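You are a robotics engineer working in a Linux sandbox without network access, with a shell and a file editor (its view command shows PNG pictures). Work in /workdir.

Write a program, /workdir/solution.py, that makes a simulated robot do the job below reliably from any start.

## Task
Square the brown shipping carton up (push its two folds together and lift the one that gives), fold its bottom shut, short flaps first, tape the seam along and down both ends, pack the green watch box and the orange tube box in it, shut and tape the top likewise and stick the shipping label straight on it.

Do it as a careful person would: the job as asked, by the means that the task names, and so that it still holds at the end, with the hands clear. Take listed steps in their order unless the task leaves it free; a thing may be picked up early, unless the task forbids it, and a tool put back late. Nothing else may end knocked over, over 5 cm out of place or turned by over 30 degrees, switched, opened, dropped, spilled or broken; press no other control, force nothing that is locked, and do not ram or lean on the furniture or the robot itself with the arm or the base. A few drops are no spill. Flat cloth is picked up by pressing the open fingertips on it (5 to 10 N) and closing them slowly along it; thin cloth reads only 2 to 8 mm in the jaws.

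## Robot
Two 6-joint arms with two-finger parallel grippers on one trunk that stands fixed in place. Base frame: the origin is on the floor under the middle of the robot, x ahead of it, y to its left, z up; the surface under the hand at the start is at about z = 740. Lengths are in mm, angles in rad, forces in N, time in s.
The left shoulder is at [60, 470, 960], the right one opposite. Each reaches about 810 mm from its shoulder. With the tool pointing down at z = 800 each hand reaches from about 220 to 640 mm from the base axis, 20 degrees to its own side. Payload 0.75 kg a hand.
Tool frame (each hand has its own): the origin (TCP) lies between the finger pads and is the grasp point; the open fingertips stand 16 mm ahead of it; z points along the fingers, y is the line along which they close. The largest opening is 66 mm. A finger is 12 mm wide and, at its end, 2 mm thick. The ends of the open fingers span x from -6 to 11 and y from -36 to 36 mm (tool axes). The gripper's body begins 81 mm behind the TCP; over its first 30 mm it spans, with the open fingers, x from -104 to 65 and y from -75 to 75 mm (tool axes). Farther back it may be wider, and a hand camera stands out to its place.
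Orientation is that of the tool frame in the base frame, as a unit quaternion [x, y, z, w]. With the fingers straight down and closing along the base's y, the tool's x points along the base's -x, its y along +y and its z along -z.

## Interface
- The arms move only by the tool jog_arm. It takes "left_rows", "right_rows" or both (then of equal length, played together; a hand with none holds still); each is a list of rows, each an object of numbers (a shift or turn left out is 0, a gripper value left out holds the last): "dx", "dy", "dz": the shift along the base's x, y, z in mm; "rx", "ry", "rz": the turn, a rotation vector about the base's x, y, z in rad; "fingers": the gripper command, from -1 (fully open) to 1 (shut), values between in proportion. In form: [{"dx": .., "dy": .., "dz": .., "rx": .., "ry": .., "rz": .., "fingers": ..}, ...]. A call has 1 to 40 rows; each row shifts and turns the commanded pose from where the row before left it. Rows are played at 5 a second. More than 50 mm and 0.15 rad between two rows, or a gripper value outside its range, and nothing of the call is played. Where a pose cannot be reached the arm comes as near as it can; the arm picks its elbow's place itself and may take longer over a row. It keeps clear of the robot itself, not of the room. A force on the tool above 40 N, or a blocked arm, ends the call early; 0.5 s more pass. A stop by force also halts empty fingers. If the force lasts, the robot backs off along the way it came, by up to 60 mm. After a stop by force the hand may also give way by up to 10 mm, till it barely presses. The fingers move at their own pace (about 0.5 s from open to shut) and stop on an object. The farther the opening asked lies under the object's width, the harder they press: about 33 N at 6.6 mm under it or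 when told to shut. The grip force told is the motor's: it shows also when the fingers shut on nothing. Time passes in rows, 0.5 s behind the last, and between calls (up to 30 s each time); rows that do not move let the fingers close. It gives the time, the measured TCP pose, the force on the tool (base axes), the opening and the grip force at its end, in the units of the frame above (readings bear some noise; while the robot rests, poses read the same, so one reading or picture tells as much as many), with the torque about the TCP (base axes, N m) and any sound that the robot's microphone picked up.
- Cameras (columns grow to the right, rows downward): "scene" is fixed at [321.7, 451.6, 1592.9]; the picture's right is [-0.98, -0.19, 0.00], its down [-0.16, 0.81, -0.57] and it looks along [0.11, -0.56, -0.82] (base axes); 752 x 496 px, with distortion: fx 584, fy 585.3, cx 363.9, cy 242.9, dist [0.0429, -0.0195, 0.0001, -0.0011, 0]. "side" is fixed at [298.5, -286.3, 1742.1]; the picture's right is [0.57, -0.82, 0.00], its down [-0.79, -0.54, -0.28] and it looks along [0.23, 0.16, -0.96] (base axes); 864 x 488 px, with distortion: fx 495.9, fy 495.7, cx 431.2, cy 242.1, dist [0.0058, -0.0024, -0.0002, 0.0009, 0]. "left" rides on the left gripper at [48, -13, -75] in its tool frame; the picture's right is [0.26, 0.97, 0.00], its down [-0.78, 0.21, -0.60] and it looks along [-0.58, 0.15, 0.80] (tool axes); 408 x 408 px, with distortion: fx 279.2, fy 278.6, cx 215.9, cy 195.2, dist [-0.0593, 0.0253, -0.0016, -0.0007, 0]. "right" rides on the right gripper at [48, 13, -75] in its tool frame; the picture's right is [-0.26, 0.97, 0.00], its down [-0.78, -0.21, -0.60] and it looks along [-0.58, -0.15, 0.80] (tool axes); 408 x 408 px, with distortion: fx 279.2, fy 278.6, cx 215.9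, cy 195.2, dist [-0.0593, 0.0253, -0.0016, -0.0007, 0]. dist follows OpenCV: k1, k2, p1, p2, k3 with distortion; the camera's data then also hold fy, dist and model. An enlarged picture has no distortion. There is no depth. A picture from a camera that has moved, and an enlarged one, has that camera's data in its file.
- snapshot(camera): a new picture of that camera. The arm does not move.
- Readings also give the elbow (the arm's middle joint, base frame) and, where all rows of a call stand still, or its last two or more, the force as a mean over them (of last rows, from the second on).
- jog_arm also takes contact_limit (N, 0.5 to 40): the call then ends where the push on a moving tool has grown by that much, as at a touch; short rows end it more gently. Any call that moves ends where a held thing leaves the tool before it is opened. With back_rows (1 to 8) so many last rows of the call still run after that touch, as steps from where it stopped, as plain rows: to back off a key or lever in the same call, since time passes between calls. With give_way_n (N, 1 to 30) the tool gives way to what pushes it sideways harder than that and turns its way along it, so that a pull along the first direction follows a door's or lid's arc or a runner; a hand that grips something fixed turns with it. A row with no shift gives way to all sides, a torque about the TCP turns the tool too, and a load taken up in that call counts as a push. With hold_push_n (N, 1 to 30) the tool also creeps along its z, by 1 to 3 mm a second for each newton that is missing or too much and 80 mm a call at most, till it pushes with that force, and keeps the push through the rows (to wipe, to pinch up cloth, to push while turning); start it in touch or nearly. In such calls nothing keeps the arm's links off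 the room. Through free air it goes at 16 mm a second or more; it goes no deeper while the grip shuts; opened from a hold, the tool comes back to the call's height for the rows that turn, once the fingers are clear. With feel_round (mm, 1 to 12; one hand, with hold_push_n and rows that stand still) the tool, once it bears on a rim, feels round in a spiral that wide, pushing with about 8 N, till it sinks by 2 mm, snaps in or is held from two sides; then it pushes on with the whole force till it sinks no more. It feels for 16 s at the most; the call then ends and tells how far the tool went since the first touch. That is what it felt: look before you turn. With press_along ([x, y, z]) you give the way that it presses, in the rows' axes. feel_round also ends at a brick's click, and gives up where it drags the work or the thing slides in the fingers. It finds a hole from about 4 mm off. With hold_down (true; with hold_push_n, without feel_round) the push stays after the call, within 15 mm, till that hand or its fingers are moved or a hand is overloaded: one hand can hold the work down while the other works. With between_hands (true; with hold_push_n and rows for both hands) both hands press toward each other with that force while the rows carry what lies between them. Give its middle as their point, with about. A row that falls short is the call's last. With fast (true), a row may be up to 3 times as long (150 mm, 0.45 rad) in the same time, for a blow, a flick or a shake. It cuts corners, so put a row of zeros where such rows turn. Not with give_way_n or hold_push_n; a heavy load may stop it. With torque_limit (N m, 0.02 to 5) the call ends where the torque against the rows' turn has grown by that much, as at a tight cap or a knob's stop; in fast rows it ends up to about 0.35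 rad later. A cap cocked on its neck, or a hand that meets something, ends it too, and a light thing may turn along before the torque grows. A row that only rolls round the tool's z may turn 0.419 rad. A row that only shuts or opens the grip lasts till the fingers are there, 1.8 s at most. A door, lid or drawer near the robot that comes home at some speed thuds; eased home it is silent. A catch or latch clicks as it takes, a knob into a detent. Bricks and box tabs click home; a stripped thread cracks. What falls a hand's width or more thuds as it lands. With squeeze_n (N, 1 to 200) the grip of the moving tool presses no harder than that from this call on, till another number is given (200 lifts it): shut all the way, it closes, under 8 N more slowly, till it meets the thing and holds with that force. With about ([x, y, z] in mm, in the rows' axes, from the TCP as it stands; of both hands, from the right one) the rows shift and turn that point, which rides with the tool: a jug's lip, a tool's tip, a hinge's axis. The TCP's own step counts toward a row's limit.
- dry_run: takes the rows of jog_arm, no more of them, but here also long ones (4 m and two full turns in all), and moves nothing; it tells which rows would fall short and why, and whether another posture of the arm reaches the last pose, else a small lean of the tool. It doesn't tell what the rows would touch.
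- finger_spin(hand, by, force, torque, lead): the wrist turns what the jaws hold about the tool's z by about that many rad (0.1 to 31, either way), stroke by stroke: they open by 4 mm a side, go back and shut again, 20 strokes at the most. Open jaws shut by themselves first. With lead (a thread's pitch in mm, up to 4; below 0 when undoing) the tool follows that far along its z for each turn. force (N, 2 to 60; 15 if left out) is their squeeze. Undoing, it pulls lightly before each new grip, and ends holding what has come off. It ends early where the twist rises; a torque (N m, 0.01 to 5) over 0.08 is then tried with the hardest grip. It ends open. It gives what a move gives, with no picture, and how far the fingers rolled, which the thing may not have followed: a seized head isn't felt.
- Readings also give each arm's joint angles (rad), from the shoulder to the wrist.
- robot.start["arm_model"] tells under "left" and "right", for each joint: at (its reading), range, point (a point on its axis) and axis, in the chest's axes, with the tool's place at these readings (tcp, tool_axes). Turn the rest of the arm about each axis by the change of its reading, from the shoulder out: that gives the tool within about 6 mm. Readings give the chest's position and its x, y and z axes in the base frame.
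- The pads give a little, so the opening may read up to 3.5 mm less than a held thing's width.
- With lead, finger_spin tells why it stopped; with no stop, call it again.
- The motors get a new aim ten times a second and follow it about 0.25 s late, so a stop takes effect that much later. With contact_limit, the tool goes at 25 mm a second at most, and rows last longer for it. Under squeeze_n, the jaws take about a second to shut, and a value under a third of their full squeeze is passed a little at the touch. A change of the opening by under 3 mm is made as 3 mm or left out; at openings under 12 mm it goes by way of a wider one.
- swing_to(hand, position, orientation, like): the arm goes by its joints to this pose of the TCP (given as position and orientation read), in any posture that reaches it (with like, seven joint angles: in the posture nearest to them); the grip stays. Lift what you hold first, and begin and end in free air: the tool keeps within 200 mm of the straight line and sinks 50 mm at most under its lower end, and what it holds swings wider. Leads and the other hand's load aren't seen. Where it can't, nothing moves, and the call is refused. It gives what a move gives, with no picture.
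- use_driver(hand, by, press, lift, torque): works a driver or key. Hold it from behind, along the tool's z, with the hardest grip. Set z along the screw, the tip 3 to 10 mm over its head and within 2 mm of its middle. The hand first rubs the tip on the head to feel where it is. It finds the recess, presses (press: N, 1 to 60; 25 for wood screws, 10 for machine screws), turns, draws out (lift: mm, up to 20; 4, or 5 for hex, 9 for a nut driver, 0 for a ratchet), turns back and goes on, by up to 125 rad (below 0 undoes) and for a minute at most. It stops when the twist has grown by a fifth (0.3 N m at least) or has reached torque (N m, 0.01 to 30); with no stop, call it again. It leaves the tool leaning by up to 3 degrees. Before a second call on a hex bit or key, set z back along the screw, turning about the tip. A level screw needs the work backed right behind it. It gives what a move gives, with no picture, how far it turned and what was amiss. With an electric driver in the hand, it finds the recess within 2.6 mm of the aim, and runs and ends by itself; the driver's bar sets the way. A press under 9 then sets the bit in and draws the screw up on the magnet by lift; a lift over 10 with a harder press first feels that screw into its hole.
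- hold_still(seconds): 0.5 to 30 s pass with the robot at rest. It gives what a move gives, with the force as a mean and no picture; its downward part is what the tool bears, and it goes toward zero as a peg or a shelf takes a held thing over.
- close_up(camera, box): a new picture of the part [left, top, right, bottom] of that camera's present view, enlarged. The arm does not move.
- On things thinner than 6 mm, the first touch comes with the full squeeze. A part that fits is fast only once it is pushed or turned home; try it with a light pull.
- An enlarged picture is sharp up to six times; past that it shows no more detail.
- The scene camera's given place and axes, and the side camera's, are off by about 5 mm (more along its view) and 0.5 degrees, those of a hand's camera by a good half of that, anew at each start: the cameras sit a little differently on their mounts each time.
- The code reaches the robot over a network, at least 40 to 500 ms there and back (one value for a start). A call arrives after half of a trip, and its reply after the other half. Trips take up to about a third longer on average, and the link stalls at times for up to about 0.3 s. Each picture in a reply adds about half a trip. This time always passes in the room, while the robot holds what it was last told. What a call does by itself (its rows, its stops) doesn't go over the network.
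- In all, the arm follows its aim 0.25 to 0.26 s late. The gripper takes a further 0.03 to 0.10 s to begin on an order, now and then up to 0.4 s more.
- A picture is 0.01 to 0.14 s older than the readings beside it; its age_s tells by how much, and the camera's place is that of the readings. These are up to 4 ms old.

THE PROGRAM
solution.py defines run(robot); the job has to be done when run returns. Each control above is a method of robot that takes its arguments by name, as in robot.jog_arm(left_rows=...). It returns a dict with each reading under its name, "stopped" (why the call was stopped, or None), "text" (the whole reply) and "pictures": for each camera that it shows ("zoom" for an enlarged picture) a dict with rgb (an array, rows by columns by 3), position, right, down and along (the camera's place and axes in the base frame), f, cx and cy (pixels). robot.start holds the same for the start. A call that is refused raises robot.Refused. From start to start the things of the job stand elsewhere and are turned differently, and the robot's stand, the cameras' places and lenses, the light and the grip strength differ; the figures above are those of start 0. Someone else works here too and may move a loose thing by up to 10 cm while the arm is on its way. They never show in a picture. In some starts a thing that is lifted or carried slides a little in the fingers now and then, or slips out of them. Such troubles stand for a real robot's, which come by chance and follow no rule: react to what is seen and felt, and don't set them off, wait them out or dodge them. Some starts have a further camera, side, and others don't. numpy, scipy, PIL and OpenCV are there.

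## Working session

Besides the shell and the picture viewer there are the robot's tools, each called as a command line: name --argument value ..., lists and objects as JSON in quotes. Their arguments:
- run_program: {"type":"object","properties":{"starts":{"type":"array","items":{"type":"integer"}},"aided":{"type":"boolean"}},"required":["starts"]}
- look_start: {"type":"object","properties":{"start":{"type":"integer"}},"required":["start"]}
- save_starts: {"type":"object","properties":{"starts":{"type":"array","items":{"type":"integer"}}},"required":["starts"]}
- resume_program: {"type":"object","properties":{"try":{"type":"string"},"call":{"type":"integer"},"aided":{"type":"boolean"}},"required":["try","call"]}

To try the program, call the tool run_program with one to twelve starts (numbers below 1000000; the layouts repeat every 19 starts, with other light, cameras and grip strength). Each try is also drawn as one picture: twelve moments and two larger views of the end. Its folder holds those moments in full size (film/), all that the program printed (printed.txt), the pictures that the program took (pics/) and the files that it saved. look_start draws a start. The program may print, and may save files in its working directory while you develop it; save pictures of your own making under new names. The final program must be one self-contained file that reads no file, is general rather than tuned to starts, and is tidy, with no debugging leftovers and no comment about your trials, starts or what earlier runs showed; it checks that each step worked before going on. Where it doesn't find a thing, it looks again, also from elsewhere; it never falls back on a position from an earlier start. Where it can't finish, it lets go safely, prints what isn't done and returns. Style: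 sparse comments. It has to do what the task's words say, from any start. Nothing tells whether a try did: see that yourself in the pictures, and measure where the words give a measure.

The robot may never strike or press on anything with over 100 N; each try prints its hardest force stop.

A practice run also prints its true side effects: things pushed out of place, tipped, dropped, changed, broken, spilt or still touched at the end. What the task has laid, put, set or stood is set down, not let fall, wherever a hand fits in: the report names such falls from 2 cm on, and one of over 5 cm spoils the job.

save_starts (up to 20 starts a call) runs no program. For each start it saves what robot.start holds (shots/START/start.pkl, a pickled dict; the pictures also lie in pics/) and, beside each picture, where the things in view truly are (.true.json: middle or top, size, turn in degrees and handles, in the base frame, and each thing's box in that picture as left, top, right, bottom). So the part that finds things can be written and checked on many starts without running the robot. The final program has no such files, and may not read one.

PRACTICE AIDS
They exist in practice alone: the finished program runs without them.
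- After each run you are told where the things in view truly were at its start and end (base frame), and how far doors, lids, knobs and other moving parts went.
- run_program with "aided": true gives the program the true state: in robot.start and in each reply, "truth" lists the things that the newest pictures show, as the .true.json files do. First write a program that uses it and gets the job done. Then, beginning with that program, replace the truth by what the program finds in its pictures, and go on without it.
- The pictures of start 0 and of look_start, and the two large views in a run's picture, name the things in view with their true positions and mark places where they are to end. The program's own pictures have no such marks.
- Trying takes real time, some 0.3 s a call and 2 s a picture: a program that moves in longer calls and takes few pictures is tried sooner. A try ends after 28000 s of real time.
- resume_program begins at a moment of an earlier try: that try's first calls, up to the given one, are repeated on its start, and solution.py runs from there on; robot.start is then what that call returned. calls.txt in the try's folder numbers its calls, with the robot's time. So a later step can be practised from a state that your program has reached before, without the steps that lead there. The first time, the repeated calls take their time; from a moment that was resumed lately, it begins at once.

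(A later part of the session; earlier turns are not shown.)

```bash
cd /workdir && a=runs/061_start39/solution.py; b=runs/074_start62/solution.py; ex(){ awk '/^GUN_GRIP/,/def taped/' $1; }; diff <(ex $a) <(ex $b); ex2(){ awk '/^ACROSS/,/def fold_short_flap/' $1; }; diff <(ex2 $a) <(ex2 $b); grep -A3 -m1 -E "^ *70 11 " runs/074_start62/log.txt;  grep -A3 -m1 -E "^ *aside" runs/074_start62/log.txt; grep -A3 -m1 -E "^ *70 11 " runs/061_start39/log.txt;  grep -A3 -m1 -E "^ *aside" runs/061_start39/log.txt
```

```text
1c1
< GUN_GRIP, GUN_HOLD = vec(-52, -18, -8), fork(X, 54)  # the handle's end bears on the gripper, so the gun cannot swing
---
> GUN_GRIP, GUN_HOLD = vec(-47, -18, -8), rot_z(rad(-5)) @ fork(X, 49)  # the handle's end bears sideways on the camera's housing
12c12
<     def rolling(self, x, z, tilt):
---
>     def rolling(self, x, z, tilt, y=0, slew=0):
14c14
<         return gun_pose(self.carton.at(x, 0, z), self.carton.R @ rot_y(rad(tilt)) @ rot(X * math.pi / 2))
---
>         return gun_pose(self.carton.at(x, y, z), self.carton.R @ rot_z(rad(slew)) @ rot_y(rad(tilt)) @ rot(X * math.pi / 2))
17c17
<         """Where on the seam, and at what tilt of the gun, the wrist can pass through straight without rolling."""
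---
>         """Where on the seam, and at what tilt and slew of the gun, the wrist can pass through straight without rolling."""
19,23c19,22
<         for x in range(-95, 71, 5):
<             for tilt in range(32, 66, 3):
<                 before, after = (self.right.solve(*self.rolling(x, 12, tilt + s * 8), vec(0.8, 0.3, 1.5, 1, s, 1.5))[0] for s in (1, -1))
<                 if before[4] > 0.1 and after[4] < -0.1:
<                     tried.append((abs(before[3] - after[3]) + abs(before[4] + after[4]), x, tilt, after))
---
>         for x, tilt, slew in corners(range(-85, 71, 5), range(26, 63, 3), range(-15, 16, 5)):
>             before, after = (self.right.solve(*self.rolling(x, 12, tilt + s * 8, 0, slew), vec(0.8, 0.3, 1.5, 1, s, 1.5))[0] for s in (1, -1))
>             if before[4] > 0.1 and after[4] < -0.1:
>                 tried.append((abs(before[3] - after[3]) + abs(before[4] + after[4]) + 0.03 * abs(slew), x, tilt, slew, after))
26c25
<         return min(tried, key=lambda t: t[0])
---
>         return min(tried, key=lambda t: t[0])[1:]
28c27
<     def over_gun(self, pose, heights):
---
>     def over_gun(self, pose, heights, aside=0):
31c30,31
<         grip = gun_pose(on_table(pose, ROLLER + 29 * Z), rot_z(pose[2]))
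---
>         p, R = gun_pose(on_table(pose, ROLLER + vec(0, aside, 29)), rot_z(pose[2]))
>         grip = p, rot_z(-aside / 100) @ R
42c42
<         way = self.over_gun(pose, (130, 105, 80, 60, 45, 34, 24, 15, 7, 0))
---
>         way = self.over_gun(pose, (130, 105, 80, 60, 45, 34, 24, 15, 7, 0), 4)
49c49,50
<         if rig.go(right, grip=SHUT, rest=4):
---
>         rig.go(right, grip=SHUT, rest=6, squeeze_n=12)
>         if rig.go(right, grip=SHUT, rest=3, squeeze_n=200):
61c62
<     def roll(self, x, z, tilt, push, steer=Y, press=0 * X, **options):
---
>     def roll(self, x, z, tilt, push, steer=Y, press=0 * X, y=0, slew=0, **options):
63,64c64,65
<         right, box, aim = self.right, self.carton, vec(x, 0, z)
<         p, R = self.rolling(x, z, tilt)
---
>         right, box, aim = self.right, self.carton, vec(x, y, z)
>         p, R = self.rolling(x, z, tilt, y, slew)
97c98,99
<         _, cross, tilt, beyond = self.wrist_crossing()
---
>         cross, tilt, slew, beyond = self.wrist_crossing()
>         low = min(24, tilt - 10)
110,112c112,114
<         for x in np.linspace(70, cross, 2 + (70 - cross) // 35)[1:]:
<             roll(x, TOP, np.interp(x, (cross, END), (tilt + 8, 72)), (-2, -6), Y, -Z)
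<         rig.swing(right, right.solve(*self.rolling(cross, TOP - self.give, tilt - 8), beyond)[0])
---
>         for x in np.linspace(70, cross, 2 + int(70 - cross) // 35)[1:]:
>             roll(x, TOP, np.interp(x, (cross, END), (tilt + 8, 72)), (-2, -6), Y, -Z, slew=slew * max(0, 1 - (x - cross) / 70))
>         rig.swing(right, right.solve(*self.rolling(cross, TOP - self.give, tilt - 8, 0, slew), beyond)[0])
114,116c116,118
<         for x in np.linspace(cross, -100, 2 + (100 + cross) // 35)[1:]:
<             roll(x, TOP, min(28, tilt - 10), (-2, -6), Y, -Z)
<         roll(-END - 5, TOP, 28, (0, -4))
---
>         for x in np.linspace(cross, -100, 2 + int(100 + cross) // 35)[1:]:
>             roll(x, TOP, low, (-2, -6), Y, -Z)
>         roll(-END - 5, TOP, low, (0, -4), y=5)
118c120
<             if roll(-END - out, -6, 28, (0, -2))[2] < -6:
---
>             if roll(-END - out, -6, low, (0, -2), y=7)[2] < -6:
119a122
>         roll(-END, -12, low, (7.5, -1), Y, X, y=10)  # pushed like this, the gun turns a little in the grip
122,125c125,128
<         for z in (-12, -24, -36):
<             roll(-END, z, 28, (7.5, -1), Y, X)
<         whole = whole and 'snap' not in rig.sounds and 'rip' in rig.sounds
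<         x, _, z = roll(-END, LEG, 28, (7.5, -1), Y, X)
---
>         for z in (-24, -36, LEG):
>             x, _, down = roll(-END, z, low, (7.5, -1), Y, X, y=10)
>             whole = whole and (z < -24 or 'snap' not in rig.sounds)
>         whole = whole and 'rip' in rig.sounds
129c132
<         return whole and x < -90 and z < LEG + 10
---
>         return whole and x < -90 and down < LEG + 10
161c164
<             self.leave(left, 30 * Z, 70 * Z + 40 * Y)
---
>             self.release_seam()
4a5,6
>     on_seam = False
> 
87c89,90
<                 return way + [self.pressing(x, y, up, 35, heading, flip) for x, y in (ACROSS, ASIDE) for up in (0, 20) if arm is left]
---
>                 return way + [self.pressing(x, y, up, 35, heading, flip) for x, y in (ACROSS, ASIDE) for up in (0, 20) if arm is left] \
>                     + [self.pressing(*ASIDE, 0, 58, heading, flip)] * (arm is left)
113a117
>         self.on_seam = True
120a125,131
> 
>     def release_seam(self):
>         """The finger rolls onto its tip first, since lifted flat it may cling to the card."""
>         left, self.on_seam = self.left, False
>         x, y, _ = (left.point - self.carton.p) @ self.carton.R
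>         self.rig.move({left: [self.pressing(x, y, up, 58, *self.holding) for up in (0, 25)]}, loads={left: [-8 * Z, 0 * Z]}, step=8, turn=0.07)
>         self.leave(left, 50 * Z + 40 * Y)
70 11 53   t=555 L [ -1 -14   2] [-1 -2 16] R [71 -6 16] [3 2 5] op 0.0 22.2 [ 379 -110  922] yaw 2 tilt 0 skew 1 [92 90 91 90] [0 1 0 0]
      roller [ 72 -10  14] off in gun [ 2 -1  4] turn [ 0.1 -0.7  0.1] T [ 0.1 -0.6 -0. ]
aside      t=560 L [ -1 -14   1] [-1 -2 16] R [ 70 -51  16] [2 1 4] op 0.0 22.4 [375 -56 922] yaw -2 tilt 0 skew 1 [90 90 91 90] [ 0  4  0 -4]
      roller [ 72 -53  14] off in gun [3 0 2] turn [-0.   0.1  0.7] T [ 0.1 -0.5  0.1]
aside      t=560 L [ -1 -14   1] [-1 -2 16] R [ 70 -51  16] [2 1 4] op 0.0 22.4 [375 -56 922] yaw -2 tilt 0 skew 1 [90 90 91 90] [ 0  4  0 -4]
      roller [ 72 -53  14] off in gun [3 0 2] turn [-0.   0.1  0.7] T [ 0.1 -0.5  0.1]
45 11 43   t=562 L [ -1 -14   1] [-1 -1 17] R [ 50 -53  16] [2 2 3] op 0.0 22.2 [375 -56 922] yaw -2 tilt 0 skew 1 [90 90 91 90] [ 0  4  0 -4]
      roller [ 53 -56  15] off in gun [3 1 3] turn [ 0.1 -0.3  0.9] T [-0.  -0.6  0. ]
70 11 58   t=506 L [ -6 -14   2] [-1 -1 15] R [66 -5 12] [4 2 2] op 0.0 21.7 [ 371 -108  922] yaw 0 tilt 0 skew 2 [91 90 91 90] [0 1 0 0]
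      roller [74 -1 13] off in gun [ 3  8 -4] turn [-0.3  1.9  2.7] T [-0.1 -0.3  0.1]
aside      t=510 L [ 7 51  2] [ 0  1 15] R [65 -6 12] [3 1 3] op 0.0 21.7 [ 371 -108  922] yaw 0 tilt 0 skew 2 [91 90 91 90] [0 1 0 0]
      roller [73 -1 13] off in gun [ 3  8 -4] turn [-0.4  1.9  2.8] T [-0.  -0.3  0.1]
aside      t=510 L [ 7 51  2] [ 0  1 15] R [65 -6 12] [3 1 3] op 0.0 21.7 [ 371 -108  922] yaw 0 tilt 0 skew 2 [91 90 91 90] [0 1 0 0]
      roller [73 -1 13] off in gun [ 3  8 -4] turn [-0.4  1.9  2.8] T [-0.  -0.3  0.1]
  NOTE heard: rip, rip
47 11 52   t=513 L [ 7 51  2] [ 0  2 14] R [45 -4 11] [3 2 2] op 0.0 21.7 [ 371 -108  922] yaw 0 tilt 0 skew 2 [91 90 91 90] [0 1 0 0]
```

```bash
cd /workdir && cat src/10_motion.py
```

```text
class Arm:
    """One arm. Poses are true ones: the readings corrected by err, which the cameras find."""
    UPPER, FORE, HAND = vec(59.55, 0, 300), 300.0, 199.8
    LOW = vec(-3.05, -1.81, 0.035, -3.05, -1.83, -3.05)
    HIGH = vec(3.05, 1.22, 3.10, 3.05, 2.19, 3.05)
    STIFF = vec(80, 480, 400, 65, 85, 15) * 1000  # N mm a rad
    FRICTION = vec(1.7, 10.5, 5, 2.7, 3.3, 2) / 1000

    def __init__(self, name, start):
        self.name = name
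        self.side = side = 1 if name == 'left' else -1
        self.shoulder = np.array(start['chest position']) + vec(60, 470 * side, 0)
        self.sign = vec(-side, 1, 1, -side, 1, -side)
        self.err = np.zeros(17)  # joint offsets, base shift, base tilt, camera shift, camera turn
        self.slack = np.zeros(6)
        self.tip = np.zeros(3)  # the point of the tool that presses
        self.let_go()
        self.read(start)
        self.resync()
        if name in start.get('pictures', {}):
            self.lens = Camera(start['pictures'][name])
            p, R = self.chain(self.q)[:2]
            self.mount = R.T @ (self.lens.pos - p), R.T @ self.lens.R

    def read(self, reply):
        n = self.name
        q = np.array(reply[n + '_joint angles'])[[0, 1, 3, 4, 5, 6]]
        self.q = self.joints(np.array(reply[n + '_position']), Rotation.from_quat(reply[n + '_orientation']).as_matrix(), q)[0]
        if abs(self.q - q).max() > 0.02:
            self.q = q
        self.force = np.array(reply[n + '_force'])
        self.opening, self.squeeze = reply[n + '_opening'], reply[n + '_grip_force']

    def take(self, parts):
        """From now on the hand carries these solids, given in its own frame."""
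        self.held, self.width = parts, self.opening

    def let_go(self):
        self.held, self.width = solids(), 0.0
        self.weight = 0.0, np.zeros(3)  # of what it holds, and where that bears

    def resync(self):
        self.bias = np.zeros(6)
        self.aim = self.chain(self.q + self.sag(self.q) + self.FRICTION * self.slack)[:2]
        self.goal_q, self.load = self.q.copy(), np.zeros(3)

    def chain(self, q):
        a = q * self.sign
        R = rot_z(a[0]) @ rot_y(a[1])
        elbow = self.shoulder + R @ self.UPPER
        R = R @ rot_y(a[2])
        wrist = elbow + R[:, 2] * self.FORE
        R = R @ rot_z(a[3]) @ rot_y(a[4]) @ rot_z(a[5])
        return wrist + R[:, 2] * self.HAND, R, elbow, wrist

    def sag(self, q):
        p, R, elbow, wrist = self.chain(q)
        out = rot_z(q[0] * self.sign[0])[:, 0]
        hand = p + R @ vec(-15, 0, -100) - wrist
        moment = np.cross(hand, -Z) @ unit(wrist - elbow) * self.sign[3]
        return vec(0, -4 - 0.029 * (wrist - self.shoulder) @ out,
                   5.7 - 0.047 * (wrist - elbow) @ out - 0.033 * hand @ out, -0.067 * moment, 0, 0) / 1000

    def jacobian(self, q, tip):
        points = [p + R @ tip for p, R, _, _ in map(self.chain, q + np.vstack([np.zeros(6), 1e-4 * np.eye(6)]))]
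        return (np.array(points[1:]) - points[0]).T / 1e-4

    def joints(self, p, R, near):
        """Joint angles for a pose, nearest to near, and the room left to their limits (rad)."""
        d = p - R[:, 2] * self.HAND - self.shoulder
        upper, slant = norm(self.UPPER), math.atan2(self.UPPER[0], self.UPPER[2])
        c = (d @ d - upper ** 2 - self.FORE ** 2) / (2 * upper * self.FORE)
        bend = math.acos(min(1, max(-1, c)))
        a0 = math.atan2(d[1], d[0])
        a1 = math.atan2(math.hypot(d[0], d[1]), d[2]) - slant
        a1 -= math.atan2(self.FORE * math.sin(bend), upper + self.FORE * math.cos(bend))
        M = (rot_z(a0) @ rot_y(a1 + bend + slant)).T @ R
        both = [self.sign * vec(a0, a1, bend + slant, math.atan2(s * M[1, 2], s * M[0, 2]),
                                s * math.acos(min(1, max(-1, M[2, 2]))), math.atan2(s * M[2, 1], -s * M[2, 0]))
                for s in (1, -1)]
        q = min((near + wrap(q - near) for q in both), key=lambda q: abs(q - near).sum() + 2 * (q[4] * near[4] < 0))
        return q, min((q - self.LOW).min(), (self.HIGH - q).min(), 2 * (1 - c))

    def place(self, q, err=None):
        e = self.err if err is None else err
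        p, R = self.chain(q + e[:6])[:2]
        B = rot([e[9], e[10], 0])
        return B @ (p - self.shoulder) + self.shoulder + e[6:9], B @ R

    def solve(self, p, R, near=None):
        e = self.err
        B = rot([e[9], e[10], 0]).T
        near = self.goal_q if near is None else near
        q, room = self.joints(B @ (p - self.shoulder - e[6:9]) + self.shoulder, B @ R, near + e[:6])
        q = q - e[:6]
        return q, min(room, (q - self.LOW).min(), (self.HIGH - q).min())

    def shifted(self, q, d):
        """The posture with the TCP shifted by d and the wrist's joints as they are."""
        q, p = q.copy(), self.place(q)[0] + d
        for _ in range(6):
            q[:3] += np.linalg.solve(self.jacobian(q, 0 * Z)[:, :3], p - self.place(q)[0])
        return q

    def trace(self, poses, q):
        """Follows the poses from posture q: the least room to a limit or to a straight wrist (rad), and the last posture."""
        least = 1.0
        for (p0, R0), (p1, R1) in zip(poses[:1] + poses, poses):
            r = unrot(R1 @ R0.T)
            n = math.ceil(max(norm(p1 - p0) / 60, norm(r) / 0.25, 0.5))
            for t in np.arange(1, n + 1) / n:
                q, room = self.solve(p0 + t * (p1 - p0), rot(t * r) @ R0, q)
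                least = min(least, room, abs(q[4] + self.err[4]) - 0.25, abs(q[4]) - 0.2)
        return least, q

    def postures(self, poses):
        """The two postures in which these poses can be begun, each with its room."""
        q = self.solve(*poses[0], vec(0, 0.3, 1.3, 0, 1.2, 0))[0]
        other = self.solve(*poses[0], np.r_[q[:3], wrap(q[3] + math.pi), -q[4], wrap(q[5] + math.pi)])[0]
        return [(q, self.trace(poses, q)[0]) for q in (q, other)]

    def posture(self, poses):
        return max(self.postures(poses), key=lambda t: min(t[1], 0.12) - 0.04 * (t[0][4] < 0))

    def camera(self, q, err=None):
        e = self.err if err is None else err
        p, R = self.place(q, e)
        return p + R @ (self.mount[0] + e[11:14]), R @ rot(e[14:17]) @ self.mount[1]

    @property
    def pose(self):
        return self.place(self.q)

    @property
    def goal(self):
        return self.place(self.goal_q)

    @property
    def point(self):
        return self.pose[0] + self.pose[1] @ self.tip

    @property
    def lag(self):
        return self.goal[0] + self.goal[1] @ self.tip - self.point

    def more(self, axes=np.eye(3), most=20):
        """The load that would make up the tip's present lag along these axes."""
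        A = np.atleast_2d(axes)
        J = self.jacobian(self.q, self.tip)
        f = self.load + A.T @ A @ np.linalg.inv(J / self.STIFF @ J.T + 0.2 * np.eye(3)) @ A.T @ A @ self.lag
        along = A.T @ A @ f
        return f - along * max(0, 1 - most / max(norm(along), 1e-6))

    def lead(self, q, load):
        strain = sum(f @ self.jacobian(q, at) for f, at in ((load, self.tip), (self.weight[0] * Z, self.weight[1])) if f.any()) / self.STIFF
        return self.sag(q) + self.FRICTION * self.slack + strain

    def row(self, q, load):
        """The jog row that brings the joints to q, with their sag and friction made up for."""
        self.slack = np.clip(self.slack + (q - self.goal_q) / 0.002, -1, 1)
        self.bias *= math.exp(-abs(q - self.goal_q).max() / 0.5)
        p, R = self.chain(q + self.lead(q, load) + self.bias)[:2]
        d, r = p - self.aim[0], unrot(R @ self.aim[1].T)
        k = min(1, 49 / max(norm(d), 1), 0.147 / max(norm(r), 0.01))
        self.aim = self.aim[0] + k * d, rot(k * r) @ self.aim[1]
        self.goal_q, self.load = q, load
        return dict(zip(('dx', 'dy', 'dz', 'rx', 'ry', 'rz'), map(float, k * np.r_[d, r])))


class Rig:
    def __init__(self, robot):
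        self.robot = robot
        self.arms = {h: Arm(h, robot.start) for h in HANDS}
        self.left, self.right = self.arms['left'], self.arms['right']
        self.fixed = {n: Camera(p) for n, p in robot.start.get('pictures', {}).items() if n not in HANDS}
        self.fixed_err = {n: np.zeros(6) for n in self.fixed}
        self.sounds = []

    def heard(self, reply):
        self.sounds += [word for line in reply.get('text', '').split('\n') if line.startswith('heard') for word in re.findall('rip|snap', line)]
        if 'left_position' in reply:
            for arm in self.arms.values():
                arm.read(reply)
        return reply

    def play(self, joints, grips=None, loads=None, ramp=3, **options):
        """joints: arm -> joint angles row by row; grips: arm -> gripper value; loads: arm -> force to press with."""
        n = max(map(len, joints.values()))
        share = np.minimum(1, np.arange(1, n + 1) / min(n, ramp))[:, None]
        loads = {arm: (loads or {}).get(arm, arm.load) for arm in joints}
        loads = {arm: f if np.ndim(f) == 2 else arm.load + share * (f - arm.load) for arm, f in loads.items()}
        for first in range(0, n, 40):
            rows = {}
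            for arm, qs in joints.items():
                grip = np.broadcast_to((grips or {}).get(arm, np.nan), n)
                rows[arm.name + '_rows'] = [
                    dict(arm.row(qs[min(i, len(qs) - 1)], loads[arm][i]), **({} if np.isnan(grip[i]) else {'fingers': float(grip[i])}))
                    for i in range(first, min(n, first + 40))]
            reply = self.heard(self.robot.jog_arm(**rows, **options))
            why = reply['stopped'] or ('out of reach' if 'out of reach' in reply['text'] else None)
            if why:
                for arm in self.arms.values():
                    if arm in joints or 'now the measured' in why:
                        arm.resync()
            self.check_loads()
            if why:
                return why
        return None

    def check_loads(self):
        for arm in self.arms.values():
            if arm.opening < 0.4 * arm.width - 0.3:
                arm.let_go()
                raise Trouble('something slipped out of the %s hand' % arm.name)

    def move(self, ways, grips=None, loads=None, step=30, turn=0.1, rest=0, **options):
        """ways: arm -> poses (p, R), joined by straight lines; the arms' lists run in step. A load is one force, or one a pose."""
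        at, ends = {arm: arm.goal for arm in ways}, [0]
        joints = {arm: [arm.goal_q] for arm in ways}
        for i in range(max(map(len, ways.values()))):
            legs = {}
            for arm, way in ways.items():
                p, R = (old if new is None else new for old, new in zip(at[arm], way[min(i, len(way) - 1)]))
                legs[arm] = at[arm], p - at[arm][0], unrot(R @ at[arm][1].T)
                at[arm] = np.asarray(p, float), R
            n = max(math.ceil(max(norm(d) / step, norm(r) / turn, 0.01) - 1e-6) for _, d, r in legs.values())
            for arm, ((p, R), d, r) in legs.items():
                for t in np.arange(1, n + 1) / n:
                    q, room = arm.solve(p + t * d, rot(t * r) @ R, joints[arm][-1])
                    if room < 0 and room < arm.solve(*arm.goal)[1] - 0.01:
                        raise Trouble('the %s hand cannot reach %s' % (arm.name, np.round(p + t * d)))
                    joints[arm].append(q)
            ends.append(ends[-1] + n)
        rows = np.arange(1, ends[-1] + rest + 1)
        loads = {arm: f if np.ndim(f) == 1 else np.column_stack([np.interp(rows, ends, c) for c in np.vstack([arm.load, f]).T])
                 for arm, f in (loads or {}).items()}
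        return self.play({arm: qs[1:] + qs[-1:] * rest for arm, qs in joints.items()}, grips, loads, **options)

    def go(self, arm, p=None, R=None, grip=None, **options):
        return self.move({arm: [(p, R)]}, None if grip is None else {arm: grip}, **options)

    def shift(self, arm, d, **options):
        return self.go(arm, arm.goal[0] + d, **options)

    def sweep(self, arm, way, grip=None):
        """way: joint angles, joined by straight lines in joint space."""
        grips, joints, q0 = None if grip is None else {arm: grip}, [], arm.goal_q

        def towards(a, b):
            fine = [arm.chain(a + (b - a) * t)[:2] for t in np.linspace(0, 1, 9)]
            n = max(max(norm(v[0] - u[0]) / 38, norm(unrot(v[1] @ u[1].T)) / 0.125) for u, v in zip(fine, fine[1:]))
            n = max(1, math.ceil(max(8 * n, abs(b - a).max() / 0.2)))
            return [a + (b - a) * t for t in np.arange(1, n + 1) / n]

        for q1 in way:
            if q0[4] * q1[4] < 0:
                straight = q0 + (q1 - q0) * q0[4] / (q0[4] - q1[4])
                bent = vec(0, 0, 0, 0, math.copysign(0.28, q0[4]), 0)
                why = self.play({arm: joints + towards(q0, straight + bent)}, grips) or self.swing(arm, straight - bent)
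                if why:
                    return why
                joints, q0 = [], straight - bent
            joints += towards(q0, q1)
            q0 = q1
        return self.play({arm: joints}, grips)

    def swing(self, arm, q):
        """Goes to q by the joints: the only way through the straight wrist."""
        arm.slack = np.clip(arm.slack + (q - arm.goal_q) / 0.002, -1, 1)
        aimed = q + arm.lead(q, arm.load) + arm.bias
        p, R = arm.chain(aimed)[:2]
        try:
            reply = self.heard(self.robot.swing_to(hand=arm.name, position=p.tolist(), orientation=Rotation.from_matrix(R).as_quat().tolist(),
                                                   like=np.insert(aimed, 2, 0).tolist()))
        except self.robot.Refused as why:
            raise Trouble('the %s wrist cannot swing over (%s)' % (arm.name, why))
        arm.aim, arm.goal_q = (p, R), q
        if reply['stopped']:
            arm.resync()
        self.check_loads()
        return reply['stopped']

    def settle(self, *arms, within=1.2, tries=3):
        """In free air: close in on the goal."""
        for _ in range(tries):
            off = [a for a in arms if norm(a.pose[0] - a.goal[0]) > within]
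            if not off:
                break
            goals = {a: [a.goal_q] for a in off}
            for a in off:
                aimed = a.joints(*a.aim, a.q)[0]
                a.bias = aimed - a.q - a.lead(a.q, a.load)
                a.goal_q = a.q.copy()
            self.play(goals)

    def look(self, name):
        """A picture, with its camera at the true place."""
        cam = Camera(self.heard(self.robot.snapshot(camera=name))['pictures'][name])
        if name in HANDS:
            arm = self.arms[name]
            R = cam.R @ arm.mount[1].T
            cam.q = arm.joints(cam.pos - R @ arm.mount[0], R, arm.q)[0]
            return cam.at(*arm.camera(cam.q))
        return self.corrected(name, cam)

    def corrected(self, name, cam, err=None):
        e, given = self.fixed_err[name] if err is None else err, getattr(cam, 'given', cam)
        cam = cam.at(given.pos + e[:3], rot(e[3:]) @ given.R)
        cam.given = given
        return cam

    def zoom(self, name, P, half):
        """An enlarged picture from a fixed camera of half mm around P."""
        cam = self.corrected(name, self.fixed[name])
        h, w = cam.rgb.shape[:2]
        s = min(half * cam.K[0, 0] / norm(P - cam.pos), h / 2)
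        u, v = np.clip(cam.project(P), s, (w - s, h - s))
        box = [int(u - s), int(v - s), int(u + s), int(v + s)]
        return self.corrected(name, Camera(self.heard(self.robot.close_up(camera=name, box=box))['pictures']['zoom']))
```

```bash
cd /workdir && cat dev/xjob.py | head -150; grep -n "def ckjob" -A14 dev/off2.py; ls runs/074_start62 | grep -v "^d[0-9]" | head -30
```

```text
class Counting:
    def __init__(self, robot, n=0):
        self.robot, self.n, self.start, self.Refused = robot, n, robot.start, robot.Refused

    def __getattr__(self, name):
        f = getattr(self.robot, name)
        def call(**k):
            self.n += 1
            return f(**k)
        return call


def tblock(t, grow=0):
    return block(vec(*t['centre']), rot_z(rad(t['yaw'])), vec(*t['size']) + grow)


class Truthful:
    def note(self, tag=''):
        c = self.true_carton(False)
        loc = (lambda a: (a.point - c.p) @ c.R) if c else (lambda a: a.point)
        if SIM: return
        print('%-10s t=%.0f' % (tag, self.rig.last['time_s']), *[v for a in (self.left, self.right) if not c or norm(loc(a)) < 330 for v in (a.name[0].upper(), np.round(loc(a)).astype(int), np.round(a.force).astype(int))], 'op %.1f %.1f' % (self.left.opening, self.right.opening),
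              *((np.round(c.p).astype(int), 'yaw %.0f tilt %.0f skew %.0f' % (np.degrees(np.arctan2(c.R[1, 0], c.R[0, 0])), np.degrees(np.arccos(c.R[2, 2])), c.skew), np.round(np.nan_to_num(c.upper, nan=999)).astype(int), np.round(np.nan_to_num(c.lower, nan=999)).astype(int)) if c else (angs(), [TR['carton'].get(k) for k in ('centre', 'yaw', 'tilt')])))
        if tag in ('gripped', 'lifted', 'low', 'set', 'packed') and c:
            print('      ', *[v for n in ('green watch box', 'orange tube box') if n in TR for v in (n[:5], np.round((vec(*TR[n]['centre']) - c.p) @ c.R), TR[n]['yaw'], TR[n]['tilt'])], 'op', self.left.opening, self.rig.last['left_grip_force'])
        if tag in getattr(self, 'labels', ()):
            arm = self.left
            self.rig.zoom('scene', self.carton.at(0, 30, 20), 130)
            t = TR.get('shipping label'); print('      label', t and {k: t[k] for k in ('centre', 'yaw', 'tilt', 'size', 'foot_top_z') if k in t}, t and c and np.round((vec(*t['centre']) - c.p) @ c.R), arm.opening)
        if tag in getattr(self, 'shots', ()):
            self.rig.look('scene')
        if tag in getattr(self, 'zooms', ()):
            for n in self.rig.fixed: self.rig.zoom(n, self.carton.p, 190)
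        if self.right.weight[0] and 'handles' in TR.get('red tape gun', {}) and c:
            p, R = self.right.pose; G = R @ GUN_HOLD.T; t = TR['red tape gun']; c0 = vec(*t['centre'])
            turn = np.cross(unit(G @ vec(-93.4, -17, 0)), unit(vec(*t['handles'][0]) - c0)); roller = c0 + rot(turn) @ G @ ROLLER
            print('      roller', np.round((roller - c.p) @ c.R).astype(int), 'off in gun', np.round((roller - p - G @ (ROLLER - GUN_GRIP)) @ G).astype(int), 'turn', np.round(np.degrees(turn @ G), 1), 'T', np.round(self.rig.last['right_torque'], 1))

    def chosen(self, arm, way_for, best):
        print('  choose', arm.name, getattr(way_for, 'func', way_for).__name__, 'room %.1f' % best[0], tuple(getattr(o, '__name__', o) for o in best[1]), best[3])
        if best[0] < 8:
            things, how = self.asked; q = best[3]; T = things(*best[1]) if callable(things) else things
            for i, pose in enumerate(best[2]):
                q, room = arm.solve(*pose, q); parts = arm_solids(arm, q, np.broadcast_to(how.get('opening'), len(best[2]))[i]); k = how.get('skip', 0)
                g = gaps(parts[k:], T); h = gaps(parts[:-2], TRUNK) - 10; j = gaps(T, parts[k:]).argmin()
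                if min(g.min(), h.min(), 150 * room, 150 * (abs(q[4]) - 0.25)) < best[0] + 4 or room < 0:
                    print('     pose', i, pose[0], 'q', q, 'room %.2f' % room, 'part', g.argmin() + k, 'gap %.1f' % g.min(), 'to', T[j, :8].mean(0), 'trunk', h.argmin(), '%.1f' % h.min())

    def choose(self, arm, way_for, options, things, least=2, **how):
        self.asked = things, how
        return super().choose(arm, way_for, options, things, least, **how)

    def true_carton(self, look=True):
        if SIM: return self.carton
        if look:
            self.rig.look('scene')
        t = lambda n, k: vec(*TR['carton ' + n][k])
        try:
            f, b = vec(*TR['carton']['centre']), t('back wall', 'centre')
            down = unit(t('left wall', 'axis')); ex = unit(t('left wall', 'pivot') - t('back wall', 'pivot'))
        except KeyError:
            return None
        a = lambda n: TR.get('carton ' + n + ' flap', {}).get('now', np.nan)
        bottom, top = ([a(w + ' ' + e) for w in ('left', 'front', 'right', 'back')] for e in ('bottom', 'top'))
        if abs(down[2]) < 0.7: return None
        R = frame(down, np.cross(down, ex)); skew = 90 - ang('left wall')
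        if down[2] < 0:
            R = R * (-1, 1, -1); skew = -skew
            bottom, top = [[v[2], v[1], v[0], v[3]] for v in (top, bottom)]
        return Carton((f + b) / 2 + 53 * R[:, 2], R, skew, bottom, top)

    def dump(self, tag, views, **more):
        self.dumps = getattr(self, 'dumps', 0) + 1
        if not SIM: pickle.dump(dict(views=pack_views(views), TR=TR, things=self.things, poses=self.poses, **more), open('d%03d_%s.pkl' % (self.dumps, tag), 'wb'))

    def matched(self, name, views, pose, clear, shown, like):
        t = true_pose(name); sym = 180 if name in GOODS else 360
        print('  match %-7s' % name, np.round(pose[:2]).astype(int), '%4.0f' % np.degrees(pose[2]), 'views %d clear %.2f shown %.1f like %.2f' % (len(views), clear, shown, like),
              '' if t is None else 'err %s %.0f' % (np.round(pose[:2] - t[:2]).astype(int), (np.degrees(pose[2] - t[2]) + sym / 2) % sym - sym / 2))
        self.dump(name, views, pose=pose)

    def adjust(self, pose, sights):
        pose, mis = super().adjust(pose, sights)
        print('  calib', [n[0] for n, _, _ in sights], np.round(mis, 1).tolist())
        if 'carton left wall' in TR or 'carton' in TR:
            GAUGE[:] = np.zeros(3), 0.0
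            TR.update({n: gauged(t) for n, t in RAW.items()}); t = true_flat()
            GAUGE[1] = wrap(pose[2] - t[2]); GAUGE[0] = np.r_[pose[:2] - rot_z(GAUGE[1])[:2, :2] @ t[:2], 0]
            TR.update({n: gauged(t) for n, t in RAW.items()})
            print('  gauge', pose[:2] - t[:2], np.degrees(GAUGE[1]).round(2))
        return pose, mis

    def see_raised_flap(self):
        if SIM:
            self.n_flap = getattr(self, 'n_flap', -44) + 44; return min(self.n_flap, int(ARGS[0]) if ARGS else 44)
        a = super().see_raised_flap(); pose = self.poses['flat']
        print('  flap', a, 'true', -TR.get('carton back bottom flap', {}).get('now', 0))
        self.dump('flap', self.seen, pose=pose)
        return a

    def recover(self, why):
        print('TROUBLE', why); self.note('trouble')
        if SIM: raise why
        return super().recover(why)

    def planned(self, what):
        print('  planned', what)

    def survey(self):
        if not SIM:
            super().survey(); print('  edge', self.edge); return
        self.edge = LAYOUT['edge']; self.floors = dict(green=9, orange=9)
        self.things = {'table': solids(corners((180, 1100), (-900, 900), (300, TABLE)))}
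        for n, p in LAYOUT['poses'].items(): self.lay(n, p)
        self.park(self.left); self.park(self.right)

    def still_there(self, name, within=9):
        return self.poses[name] if SIM else super().still_there(name, within)

    def find(self, name, arm, first=0, distance=340):
        if not SIM: return super().find(name, arm, first, distance)
        self.lay(name, self.poses[name])
        if first: self.watch(arm, self.things[name][:, :8].reshape(-1, 3), distance)
        return self.poses[name]

    def carton_still_there(self):
        if not SIM: super().carton_still_there()

    def label_askew(self):
        return 0 if SIM else super().label_askew()

    def begin_tape(self):
        if SIM: self.rig.sounds = type('L', (list,), dict(clear=lambda s: None))(['rip'])
        r = super().begin_tape()
        if not r: print('  TAPE not begun')
        return r

    def finish_tape(self):
        return super().finish_tape() or SIM

    def see_inside(self, name):
        if SIM: return vec(0, -12, 0)
        spot = super().see_inside(name); print('  inside', name, spot); return spot

    def see_carton(self, arm, bends=True):
        if SIM: return self.watch(arm, self.carton_points(), 400)
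        prior, ok = self.carton, True
        try:
53:def ckjob(run,s,stage):
54-    import zlib
55-    d=pickle.loads(zlib.decompress(open(rundir(run,s)+'/ck%02d.pkl'%stage,'rb').read())); job=Job(Stub(s if s<38 else s%19)); rig=job.rig
56-    def thaw(v):
57-        if isinstance(v,tuple) and v and isinstance(v[0],str):
58-            if v[0]=='Carton': return Carton(**v[1])
59-            if v[0]=='Arm': return rig.arms[v[1]]
60-            if v[0]=='Camera':
61-                cam=Camera.__new__(Camera); cam.__dict__.update(v[1]); cam.rgb=np.zeros(v[2],np.uint8); return cam
62-        return v
63-    for h,a in rig.arms.items(): a.__dict__.update({k:thaw(v) for k,v in d['arms'][h].items()})
64-    rig.fixed_err=d['fixed_err']; rig.fixed={n:thaw(c) for n,c in d['fixed'].items()}
65-    for k,v in d['job'].items(): setattr(job,k,thaw(v))
66-    return job
calls.txt
ck00.pkl
ck01.pkl
ck02.pkl
ck03.pkl
film
film.png
log.txt
pics
printed.txt
solution.py
```

```bash
cd /workdir && cat src/50_hands.py; grep -n "def chisel" -A8 src/*.py; grep -n "WEDGE\b.*=\|^TIP" src/*.py | head
```

```text
TIP = vec(0, 0, 16)
WORK = grid((300, 580), (-380, 20), TABLE + 40, 57)
WEDGE = 33  # degrees between a finger's pad and its back


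class Hands:
    """Moves that keep clear of the known things."""

    def __init__(self, robot):
        self.rig = Rig(robot)
        self.left, self.right = self.rig.left, self.rig.right
        self.things, self.poses, self.floors, self.grey = {}, {}, {}, {}
        self.rng = np.random.default_rng(0)
        self.carton = self.carried = None
        self.tried = set()

    def around(self, arm, without=(), extra=()):
        parts = [solids()] + [s for name, s in self.things.items() if name not in without] + list(extra)
        if self.carton and 'carton' not in without:
            parts.append(self.carton.panels())
        if 'arm' not in without:
            parts.append(arm_solids(self.other(arm)))
        return np.concatenate(parts)

    def rate(self, arm, way, things, opening=None, skip=0, enough=20, at_end=solids()):
        """How much room a way leaves, in mm or the like, and the posture to begin it in."""
        q, room = arm.posture(way)
        if room < 0:
            return -100 + room, q
        qs = [q]
        for pose in way[1:]:
            qs.append(arm.solve(*pose, qs[-1])[0])
        return min(enough, 150 * room, clearance(arm, qs, things, opening, skip).min(), clearance(arm, qs[-1:], at_end, np.ravel(opening)[-1])[0]), q

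    def best(self, arm, way_for, options, things, **how):
        """The earliest option whose way leaves ample room, else the roomiest: the room, the option, its way and its posture."""
        best, top = None, -1e9
        for i, option in enumerate(options):
            way = way_for(*option)
            room, q = self.rate(arm, way, things, **how)
            score = room - 0.1 * i - 5 * (q[4] < 0) - 0.3 * abs(q - arm.goal_q).sum()
            if score > top:
                best, top = (room, option, way, q), score
            if top >= how.get('enough', 20) - 1 - 0.1 * i:
                break
        return best

    def choose(self, arm, way_for, options, things, least=2, **how):
        best = self.best(arm, way_for, options, things, **how)
        self.chosen(arm, way_for, best)
        if best[0] < least:
            raise Trouble('the %s hand has no room' % arm.name)
        return best[1:]

    def chosen(self, arm, way_for, best):
        pass

    def other(self, arm):
        return self.left if arm is self.right else self.right

    def travel(self, arm, q, grip=None):
        for _ in range(3):
            if arm.q[2] < 0.25:  # rows cannot steer a stretched arm
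                arm.resync()
                self.rig.swing(arm, arm.q + vec(0, -0.3, 0.45, 0, -0.15, 0))
            opening, things = arm.opening if grip is None else max(arm.opening, 33 * (1 - grip)), self.around(arm)
            way = next(filter(None, (find_way(arm, arm.goal_q, q, things, opening, margin) for margin in (28, 18, 10))), None)
            if way is None:
                raise Trouble('no free way for the %s hand' % arm.name)
            why = self.rig.sweep(arm, way, grip)
            if not why and abs(arm.q - q).max() < 0.2:
                return
            if why and why != 'out of reach':
                break
        raise Trouble('the %s hand was held up (%s)' % (arm.name, why))

    def hold(self, arm, parts):
        p, R = arm.pose
        arm.take(placed(parts, -R.T @ p, R.T))

    def leave(self, arm, *shifts, grip=None, step=15):
        """Takes the load off and draws the hand away, nearer to its shoulder where it would be out of reach."""
        p, R = arm.goal
        way, home = [], unit((arm.shoulder - p) * (1, 1, 0))
        for d in shifts:
            way.append(next(((p + d + k * home, R) for k in range(0, 60, 4) if arm.solve(p + d + k * home, R)[1] > 0.005), (p, R)))
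        self.rig.move({arm: way}, None if grip is None else {arm: grip}, {arm: 0 * Z}, step=step)

    def share(self, name, points, postures={}):
        """How many of the points a camera would see."""
        rig = self.rig
        if name in HANDS:
            arm = rig.arms[name]
            cam = arm.lens.at(*arm.camera(postures.get(arm, arm.q)))
        else:
            cam = rig.corrected(name, rig.fixed[name])
        parts = np.concatenate([in_sight(arm, cam, postures.get(arm, arm.q)) for arm in rig.arms.values()])
        return np.mean(cam.inside(cam.project(points), 5) & ~hidden(cam.pos, points, parts))

    def park(self, arm, grip=None):
        """Out of the other arm's way and of the fixed cameras' sight."""
        postures = [arm.solve(vec(x, y * arm.side, z), fork(X, 90), vec(0, 0, 1.5, 0, 1.5, 0))[0]
                    for x, y, z in ((300, 380, 1080), (260, 300, 1120), (300, 560, 1080), (240, 700, 1100))]
        worth = [sum(self.share(name, WORK, {arm: q}) for name in self.rig.fixed) - 0.04 * i for i, q in enumerate(postures)]
        q = postures[np.argmax(worth)]
        if abs(q - arm.goal_q).max() > 0.01:
            self.travel(arm, q, grip)
src/00_geometry.py:69:def chisel(d, pitch, flip=1):
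src/00_geometry.py-70-    """Tool axes that point along d, pitch degrees down, with one finger above the other."""
src/00_geometry.py-71-    return frame(pointing(d, pitch), flip * pointing(d, pitch - 90))
src/00_geometry.py-72-
src/00_geometry.py-73-
src/00_geometry.py-74-def fork(d, pitch, flip=1):
src/00_geometry.py-75-    """Likewise with the fingers side by side; unflipped, the hand's camera is underneath."""
src/00_geometry.py-76-    return frame(pointing(d, pitch), flip * np.cross(Z, unit(d)))
src/00_geometry.py-77-
src/50_hands.py:3:TIP = vec(0, 0, 16)
src/50_hands.py:5:WEDGE = 33  # degrees between a finger's pad and its back
```

```bash
cd /workdir && for d in runs/061_start* runs/066_start* runs/074_start*; do echo -n "${d#runs/}: "; awk '/^== /{st=$2} /choose left push/{match($0,/\(.*\)/); printf "[%s %s q5=%s] ", st, substr($0,RSTART,RLENGTH), $(NF-1)} /^70 11/{match($0,/L \[[^]]*\] \[[^]]*\]/); a=substr($0,RSTART,RLENGTH)} /^aside/{match($0,/L \[[^]]*\]/); printf "%s -> %s; ", a, substr($0,RSTART+2,RLENGTH-2)}' $d/log.txt | tr -s ' ' | cut -c1-330; echo; done | grep -v '^$'
```

```text
061_start39: [1 (0.25, 1) q5=0.88] [4 (0, -1) q5=0.72] L [ -6 -14 2] [-1 -1 15] -> [ 7 51 2]; [11 (0, -1) q5=0.97] L [ -3 -18 2] [-2 -1 10] -> [ 8 50 2]; 
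061_start40: [1 (0.25, 1) q5=0.85] [4 (0, -1) q5=0.64] L [ -4 -15 3] [-3 0 18] -> [ 9 45 3]; [11 (0, -1) q5=0.94] L [ 0 -17 3] [-5 6 18] -> [11 46 4]; 
061_start41: [1 (0.25, 1) q5=0.87] [4 (12, -1) q5=0.49] L [ -3 -13 1] [-3 2 15] -> [10 48 2]; [11 (0, -1) q5=0.99] L [ 0 -19 1] [-2 0 10] -> [10 49 1]; 
061_start43: [1 (0.25, 1) q5=0.87] [4 (0, -1) q5=0.58] L [ -5 -16 2] [-2 0 17] -> [ 7 48 2]; [11 (0, -1) q5=-1.] L [ -1 -19 2] [-2 1 12] -> [ 9 48 2]; [11 (0, -1) q5=0.49] L [ -8 -21 2] [-4 0 11] -> [ 5 52 2]; 
061_start44: [1 (0.25, 1) q5=0.87] [4 (12, -1) q5=0.47] [4 (0, -1) q5=0.61] 
061_start46: [1 (0.25, 1) q5=0.91] [4 (0, -1) q5=0.71] L [ -4 -17 3] [-1 -1 17] -> [11 47 3]; [11 (0, -1) q5=0.93] L [ 0 -16 3] [-4 4 17] -> [13 47 3]; 
061_start48: 
061_start49: [1 (0.25, 1) q5=0.91] [4 (0, -1) q5=0.71] L [ -3 -10 2] [-3 2 16] -> [10 47 3]; [11 (0, -1) q5=0.99] L [ 0 -20 3] [-2 -2 13] -> [13 46 3]; [11 (0, -1) q5=0.57] L [-4 -2 2] [-1 -1 13] -> [ 9 49 3]; 
061_start50: [1 (0.25, 1) q5=0.97] [4 (12, -1) q5=0.59] L [ -2 -12 3] [-1 -1 18] -> [10 46 4]; [11 (0, -1) q5=1.04] L [ 2 -16 3] [-2 2 18] -> [12 48 3]; [11 (0, -1) q5=0.66] L [ -1 -24 3] [-3 2 17] -> [12 47 4]; [11 (0, -1) q5=0.66] L [-2 1 3] [-5 5 17] -> [12 51 4]; [11 (0, -1) q5=0.51] L [-2 0 2] [-6 5 18] -> [16 52 4]; [11 (0, -1) q5=0.69
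061_start52: 
061_start54: [1 (0.25, 1) q5=0.84] [4 (0, -1) q5=0.63] L [ -5 -11 3] [-4 2 16] -> [ 7 50 3]; [11 (0, -1) q5=0.93] L [ -1 -19 3] [-1 -3 13] -> [10 47 3]; 
061_start55: [1 (0.25, 1) q5=0.93] [4 (12, -1) q5=0.57] L [ -4 -14 3] [-1 -2 18] -> [ 8 49 4]; 
066_start44: [5 (12, -1) q5=0.47] L [ -2 -12 2] [-2 0 15] -> [ 8 51 2]; [5 (0, -1) q5=0.53] L [ -9 -22 2] [-4 0 13] -> [ 5 50 2]; [5 (0, -1) q5=0.52] L [ -9 -21 2] [-4 0 12] -> [ 4 50 2]; 
074_start57: [1 (0.25, 1) q5=0.92] [4 (0, -1) q5=0.72] L [ -3 -12 3] [-2 -1 16] -> [10 46 3]; [11 (0, -1) q5=-0.9] L [ 1 -19 3] [-1 -2 15] -> [11 47 3]; [11 (0, -1) q5=0.64] L [ -3 -19 3] [-5 2 16] -> [12 49 3]; [11 (0, -1) q5=0.62] L [-1 -1 2] [-5 4 18] -> [12 49 3]; [11 (0, -1) q5=0.55] [11 (0, -1) q5=0.55] 
074_start58: [1 (0.25, 1) q5=0.91] [4 (12, -1) q5=0.5] L [ -3 -16 2] [-1 -2 16] -> [ 9 49 2]; [11 (0, -1) q5=0.96] L [ 1 -20 3] [ 0 -2 14] -> [10 48 3]; [11 (0, -1) q5=0.54] L [ -3 -21 2] [-3 1 15] -> [11 49 3]; [11 (0, -1) q5=0.53] L [ -5 -21 2] [-2 -3 14] -> [11 50 2]; [11 (0, -1) q5=0.52] L [ -4 -23 2] [-1 -2 15] -> [12 50 3]; [11 (0, -1)
074_start59: [1 (0.25, 1) q5=0.85] [4 (12, -1) q5=0.57] [4 (12, -1) q5=0.47] 
074_start60: [1 (0.25, 1) q5=0.84] [4 (0, -1) q5=0.68] [4 (0, -1) q5=0.64] [4 (0, -1) q5=0.6] L [ -2 -12 0] [-3 0 17] -> [ 9 45 1]; [4 (0, -1) q5=0.59] L [-4 -3 -1] [-5 3 16] -> [10 46 1]; [11 (0, -1) q5=0.94] [11 (0, -1) q5=0.44] L [ -2 -21 0] [-4 3 15] -> [ 9 50 1]; 
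074_start61: [1 (0.25, 1) q5=0.92] [4 (12, -1) q5=0.48] L [-3 -1 0] [-2 1 16] -> [ 9 48 1]; [4 (12, -1) q5=0.47] [4 (12, -1) q5=0.47] [4 (12, -1) q5=0.47] [4 (12, -1) q5=0.47] 
074_start62: [1 (0, 1) q5=1.05] [4 (0, -1) q5=0.67] L [ -1 -14 2] [-1 -2 16] -> [ -1 -14 1]; [4 (0, -1) q5=0.6] [4 (0, -1) q5=0.6] L [-5 -1 2] [-4 2 15] -> [11 44 2]; [4 (0, -1) q5=0.55] L [-5 -1 2] [-2 0 17] -> [12 43 2]; [4 (0, -1) q5=0.53] L [-4 0 2] [-3 0 17] -> [11 52 2]; [4 (0, -1) q5=0.6] L [-5 0 2] [-4 3 15] -> [12 45 2]; [4 (0, -1) 
074_start63: [1 (0.25, 1) q5=0.87] [4 (0, -1) q5=0.7] L [-5 -6 1] [-2 0 16] -> [ 8 45 2]; [4 (0, -1) q5=0.3] L [-4 -1 1] [-2 0 17] -> [11 44 2]; [4 (12, -1) q5=0.43] L [ 0 -18 2] [-2 -2 16] -> [ 0 -18 2]; [4 (12, -1) q5=0.44] L [ 1 -16 2] [-3 0 15] -> [ 1 -16 2]; [4 (12, -1) q5=0.43] L [ 0 -17 2] [ 0 -1 16] -> [ 1 -17 2]; [4 (12, -1) q5=0.44
074_start64: 
074_start65: [1 (0.25, 1) q5=0.9] [4 (0, -1) q5=0.68] L [-3 0 3] [-2 0 18] -> [12 47 4]; [4 (0, -1) q5=0.57] L [-3 0 3] [-2 1 18] -> [11 45 4]; [11 (0, -1) q5=-1.] L [-1 -1 3] [-4 5 17] -> [13 50 4]; 
074_start66: [1 (0.25, 1) q5=0.89] [4 (0, -1) q5=0.69] L [ 0 -9 2] [-3 2 17] -> [ 9 46 2]; [4 (0, -1) q5=0.56] L [-5 -3 2] [-1 0 17] -> [ 7 44 2]; [4 (0, -1) q5=0.59] L [-5 -3 2] [-4 2 16] -> [ 6 47 2]; [4 (0, -1) q5=0.57] L [-2 -3 2] [-2 -1 17] -> [10 40 2]; [4 (0, -1) q5=0.3] L [-3 -3 2] [-2 1 15] -> [11 43 2]; [4 (0, -1) q5=0.59] L [-3 -3
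074_start67: [1 (0.25, 1) q5=0.92] [4 (0, -1) q5=0.68] L [ -7 -13 1] [-1 -2 15] -> [ -7 -13 2]; [4 (0, -1) q5=0.61] L [-5 1 2] [-3 0 17] -> [ 7 42 3]; [4 (0, -1) q5=0.61] L [-4 1 1] [-4 0 16] -> [10 45 2]; [4 (0, -1) q5=0.59] L [-6 1 1] [-2 -1 16] -> [ 8 42 2]; [4 (0, -1) q5=0.62] L [-4 1 1] [-3 0 14] -> [ 8 43 2]; [4 (0, -1) q5=0.6] L [-5 1
074_start68: [1 (0.25, 1) q5=0.92] [4 (0, -1) q5=0.65] [4 (0, -1) q5=0.61] 
```

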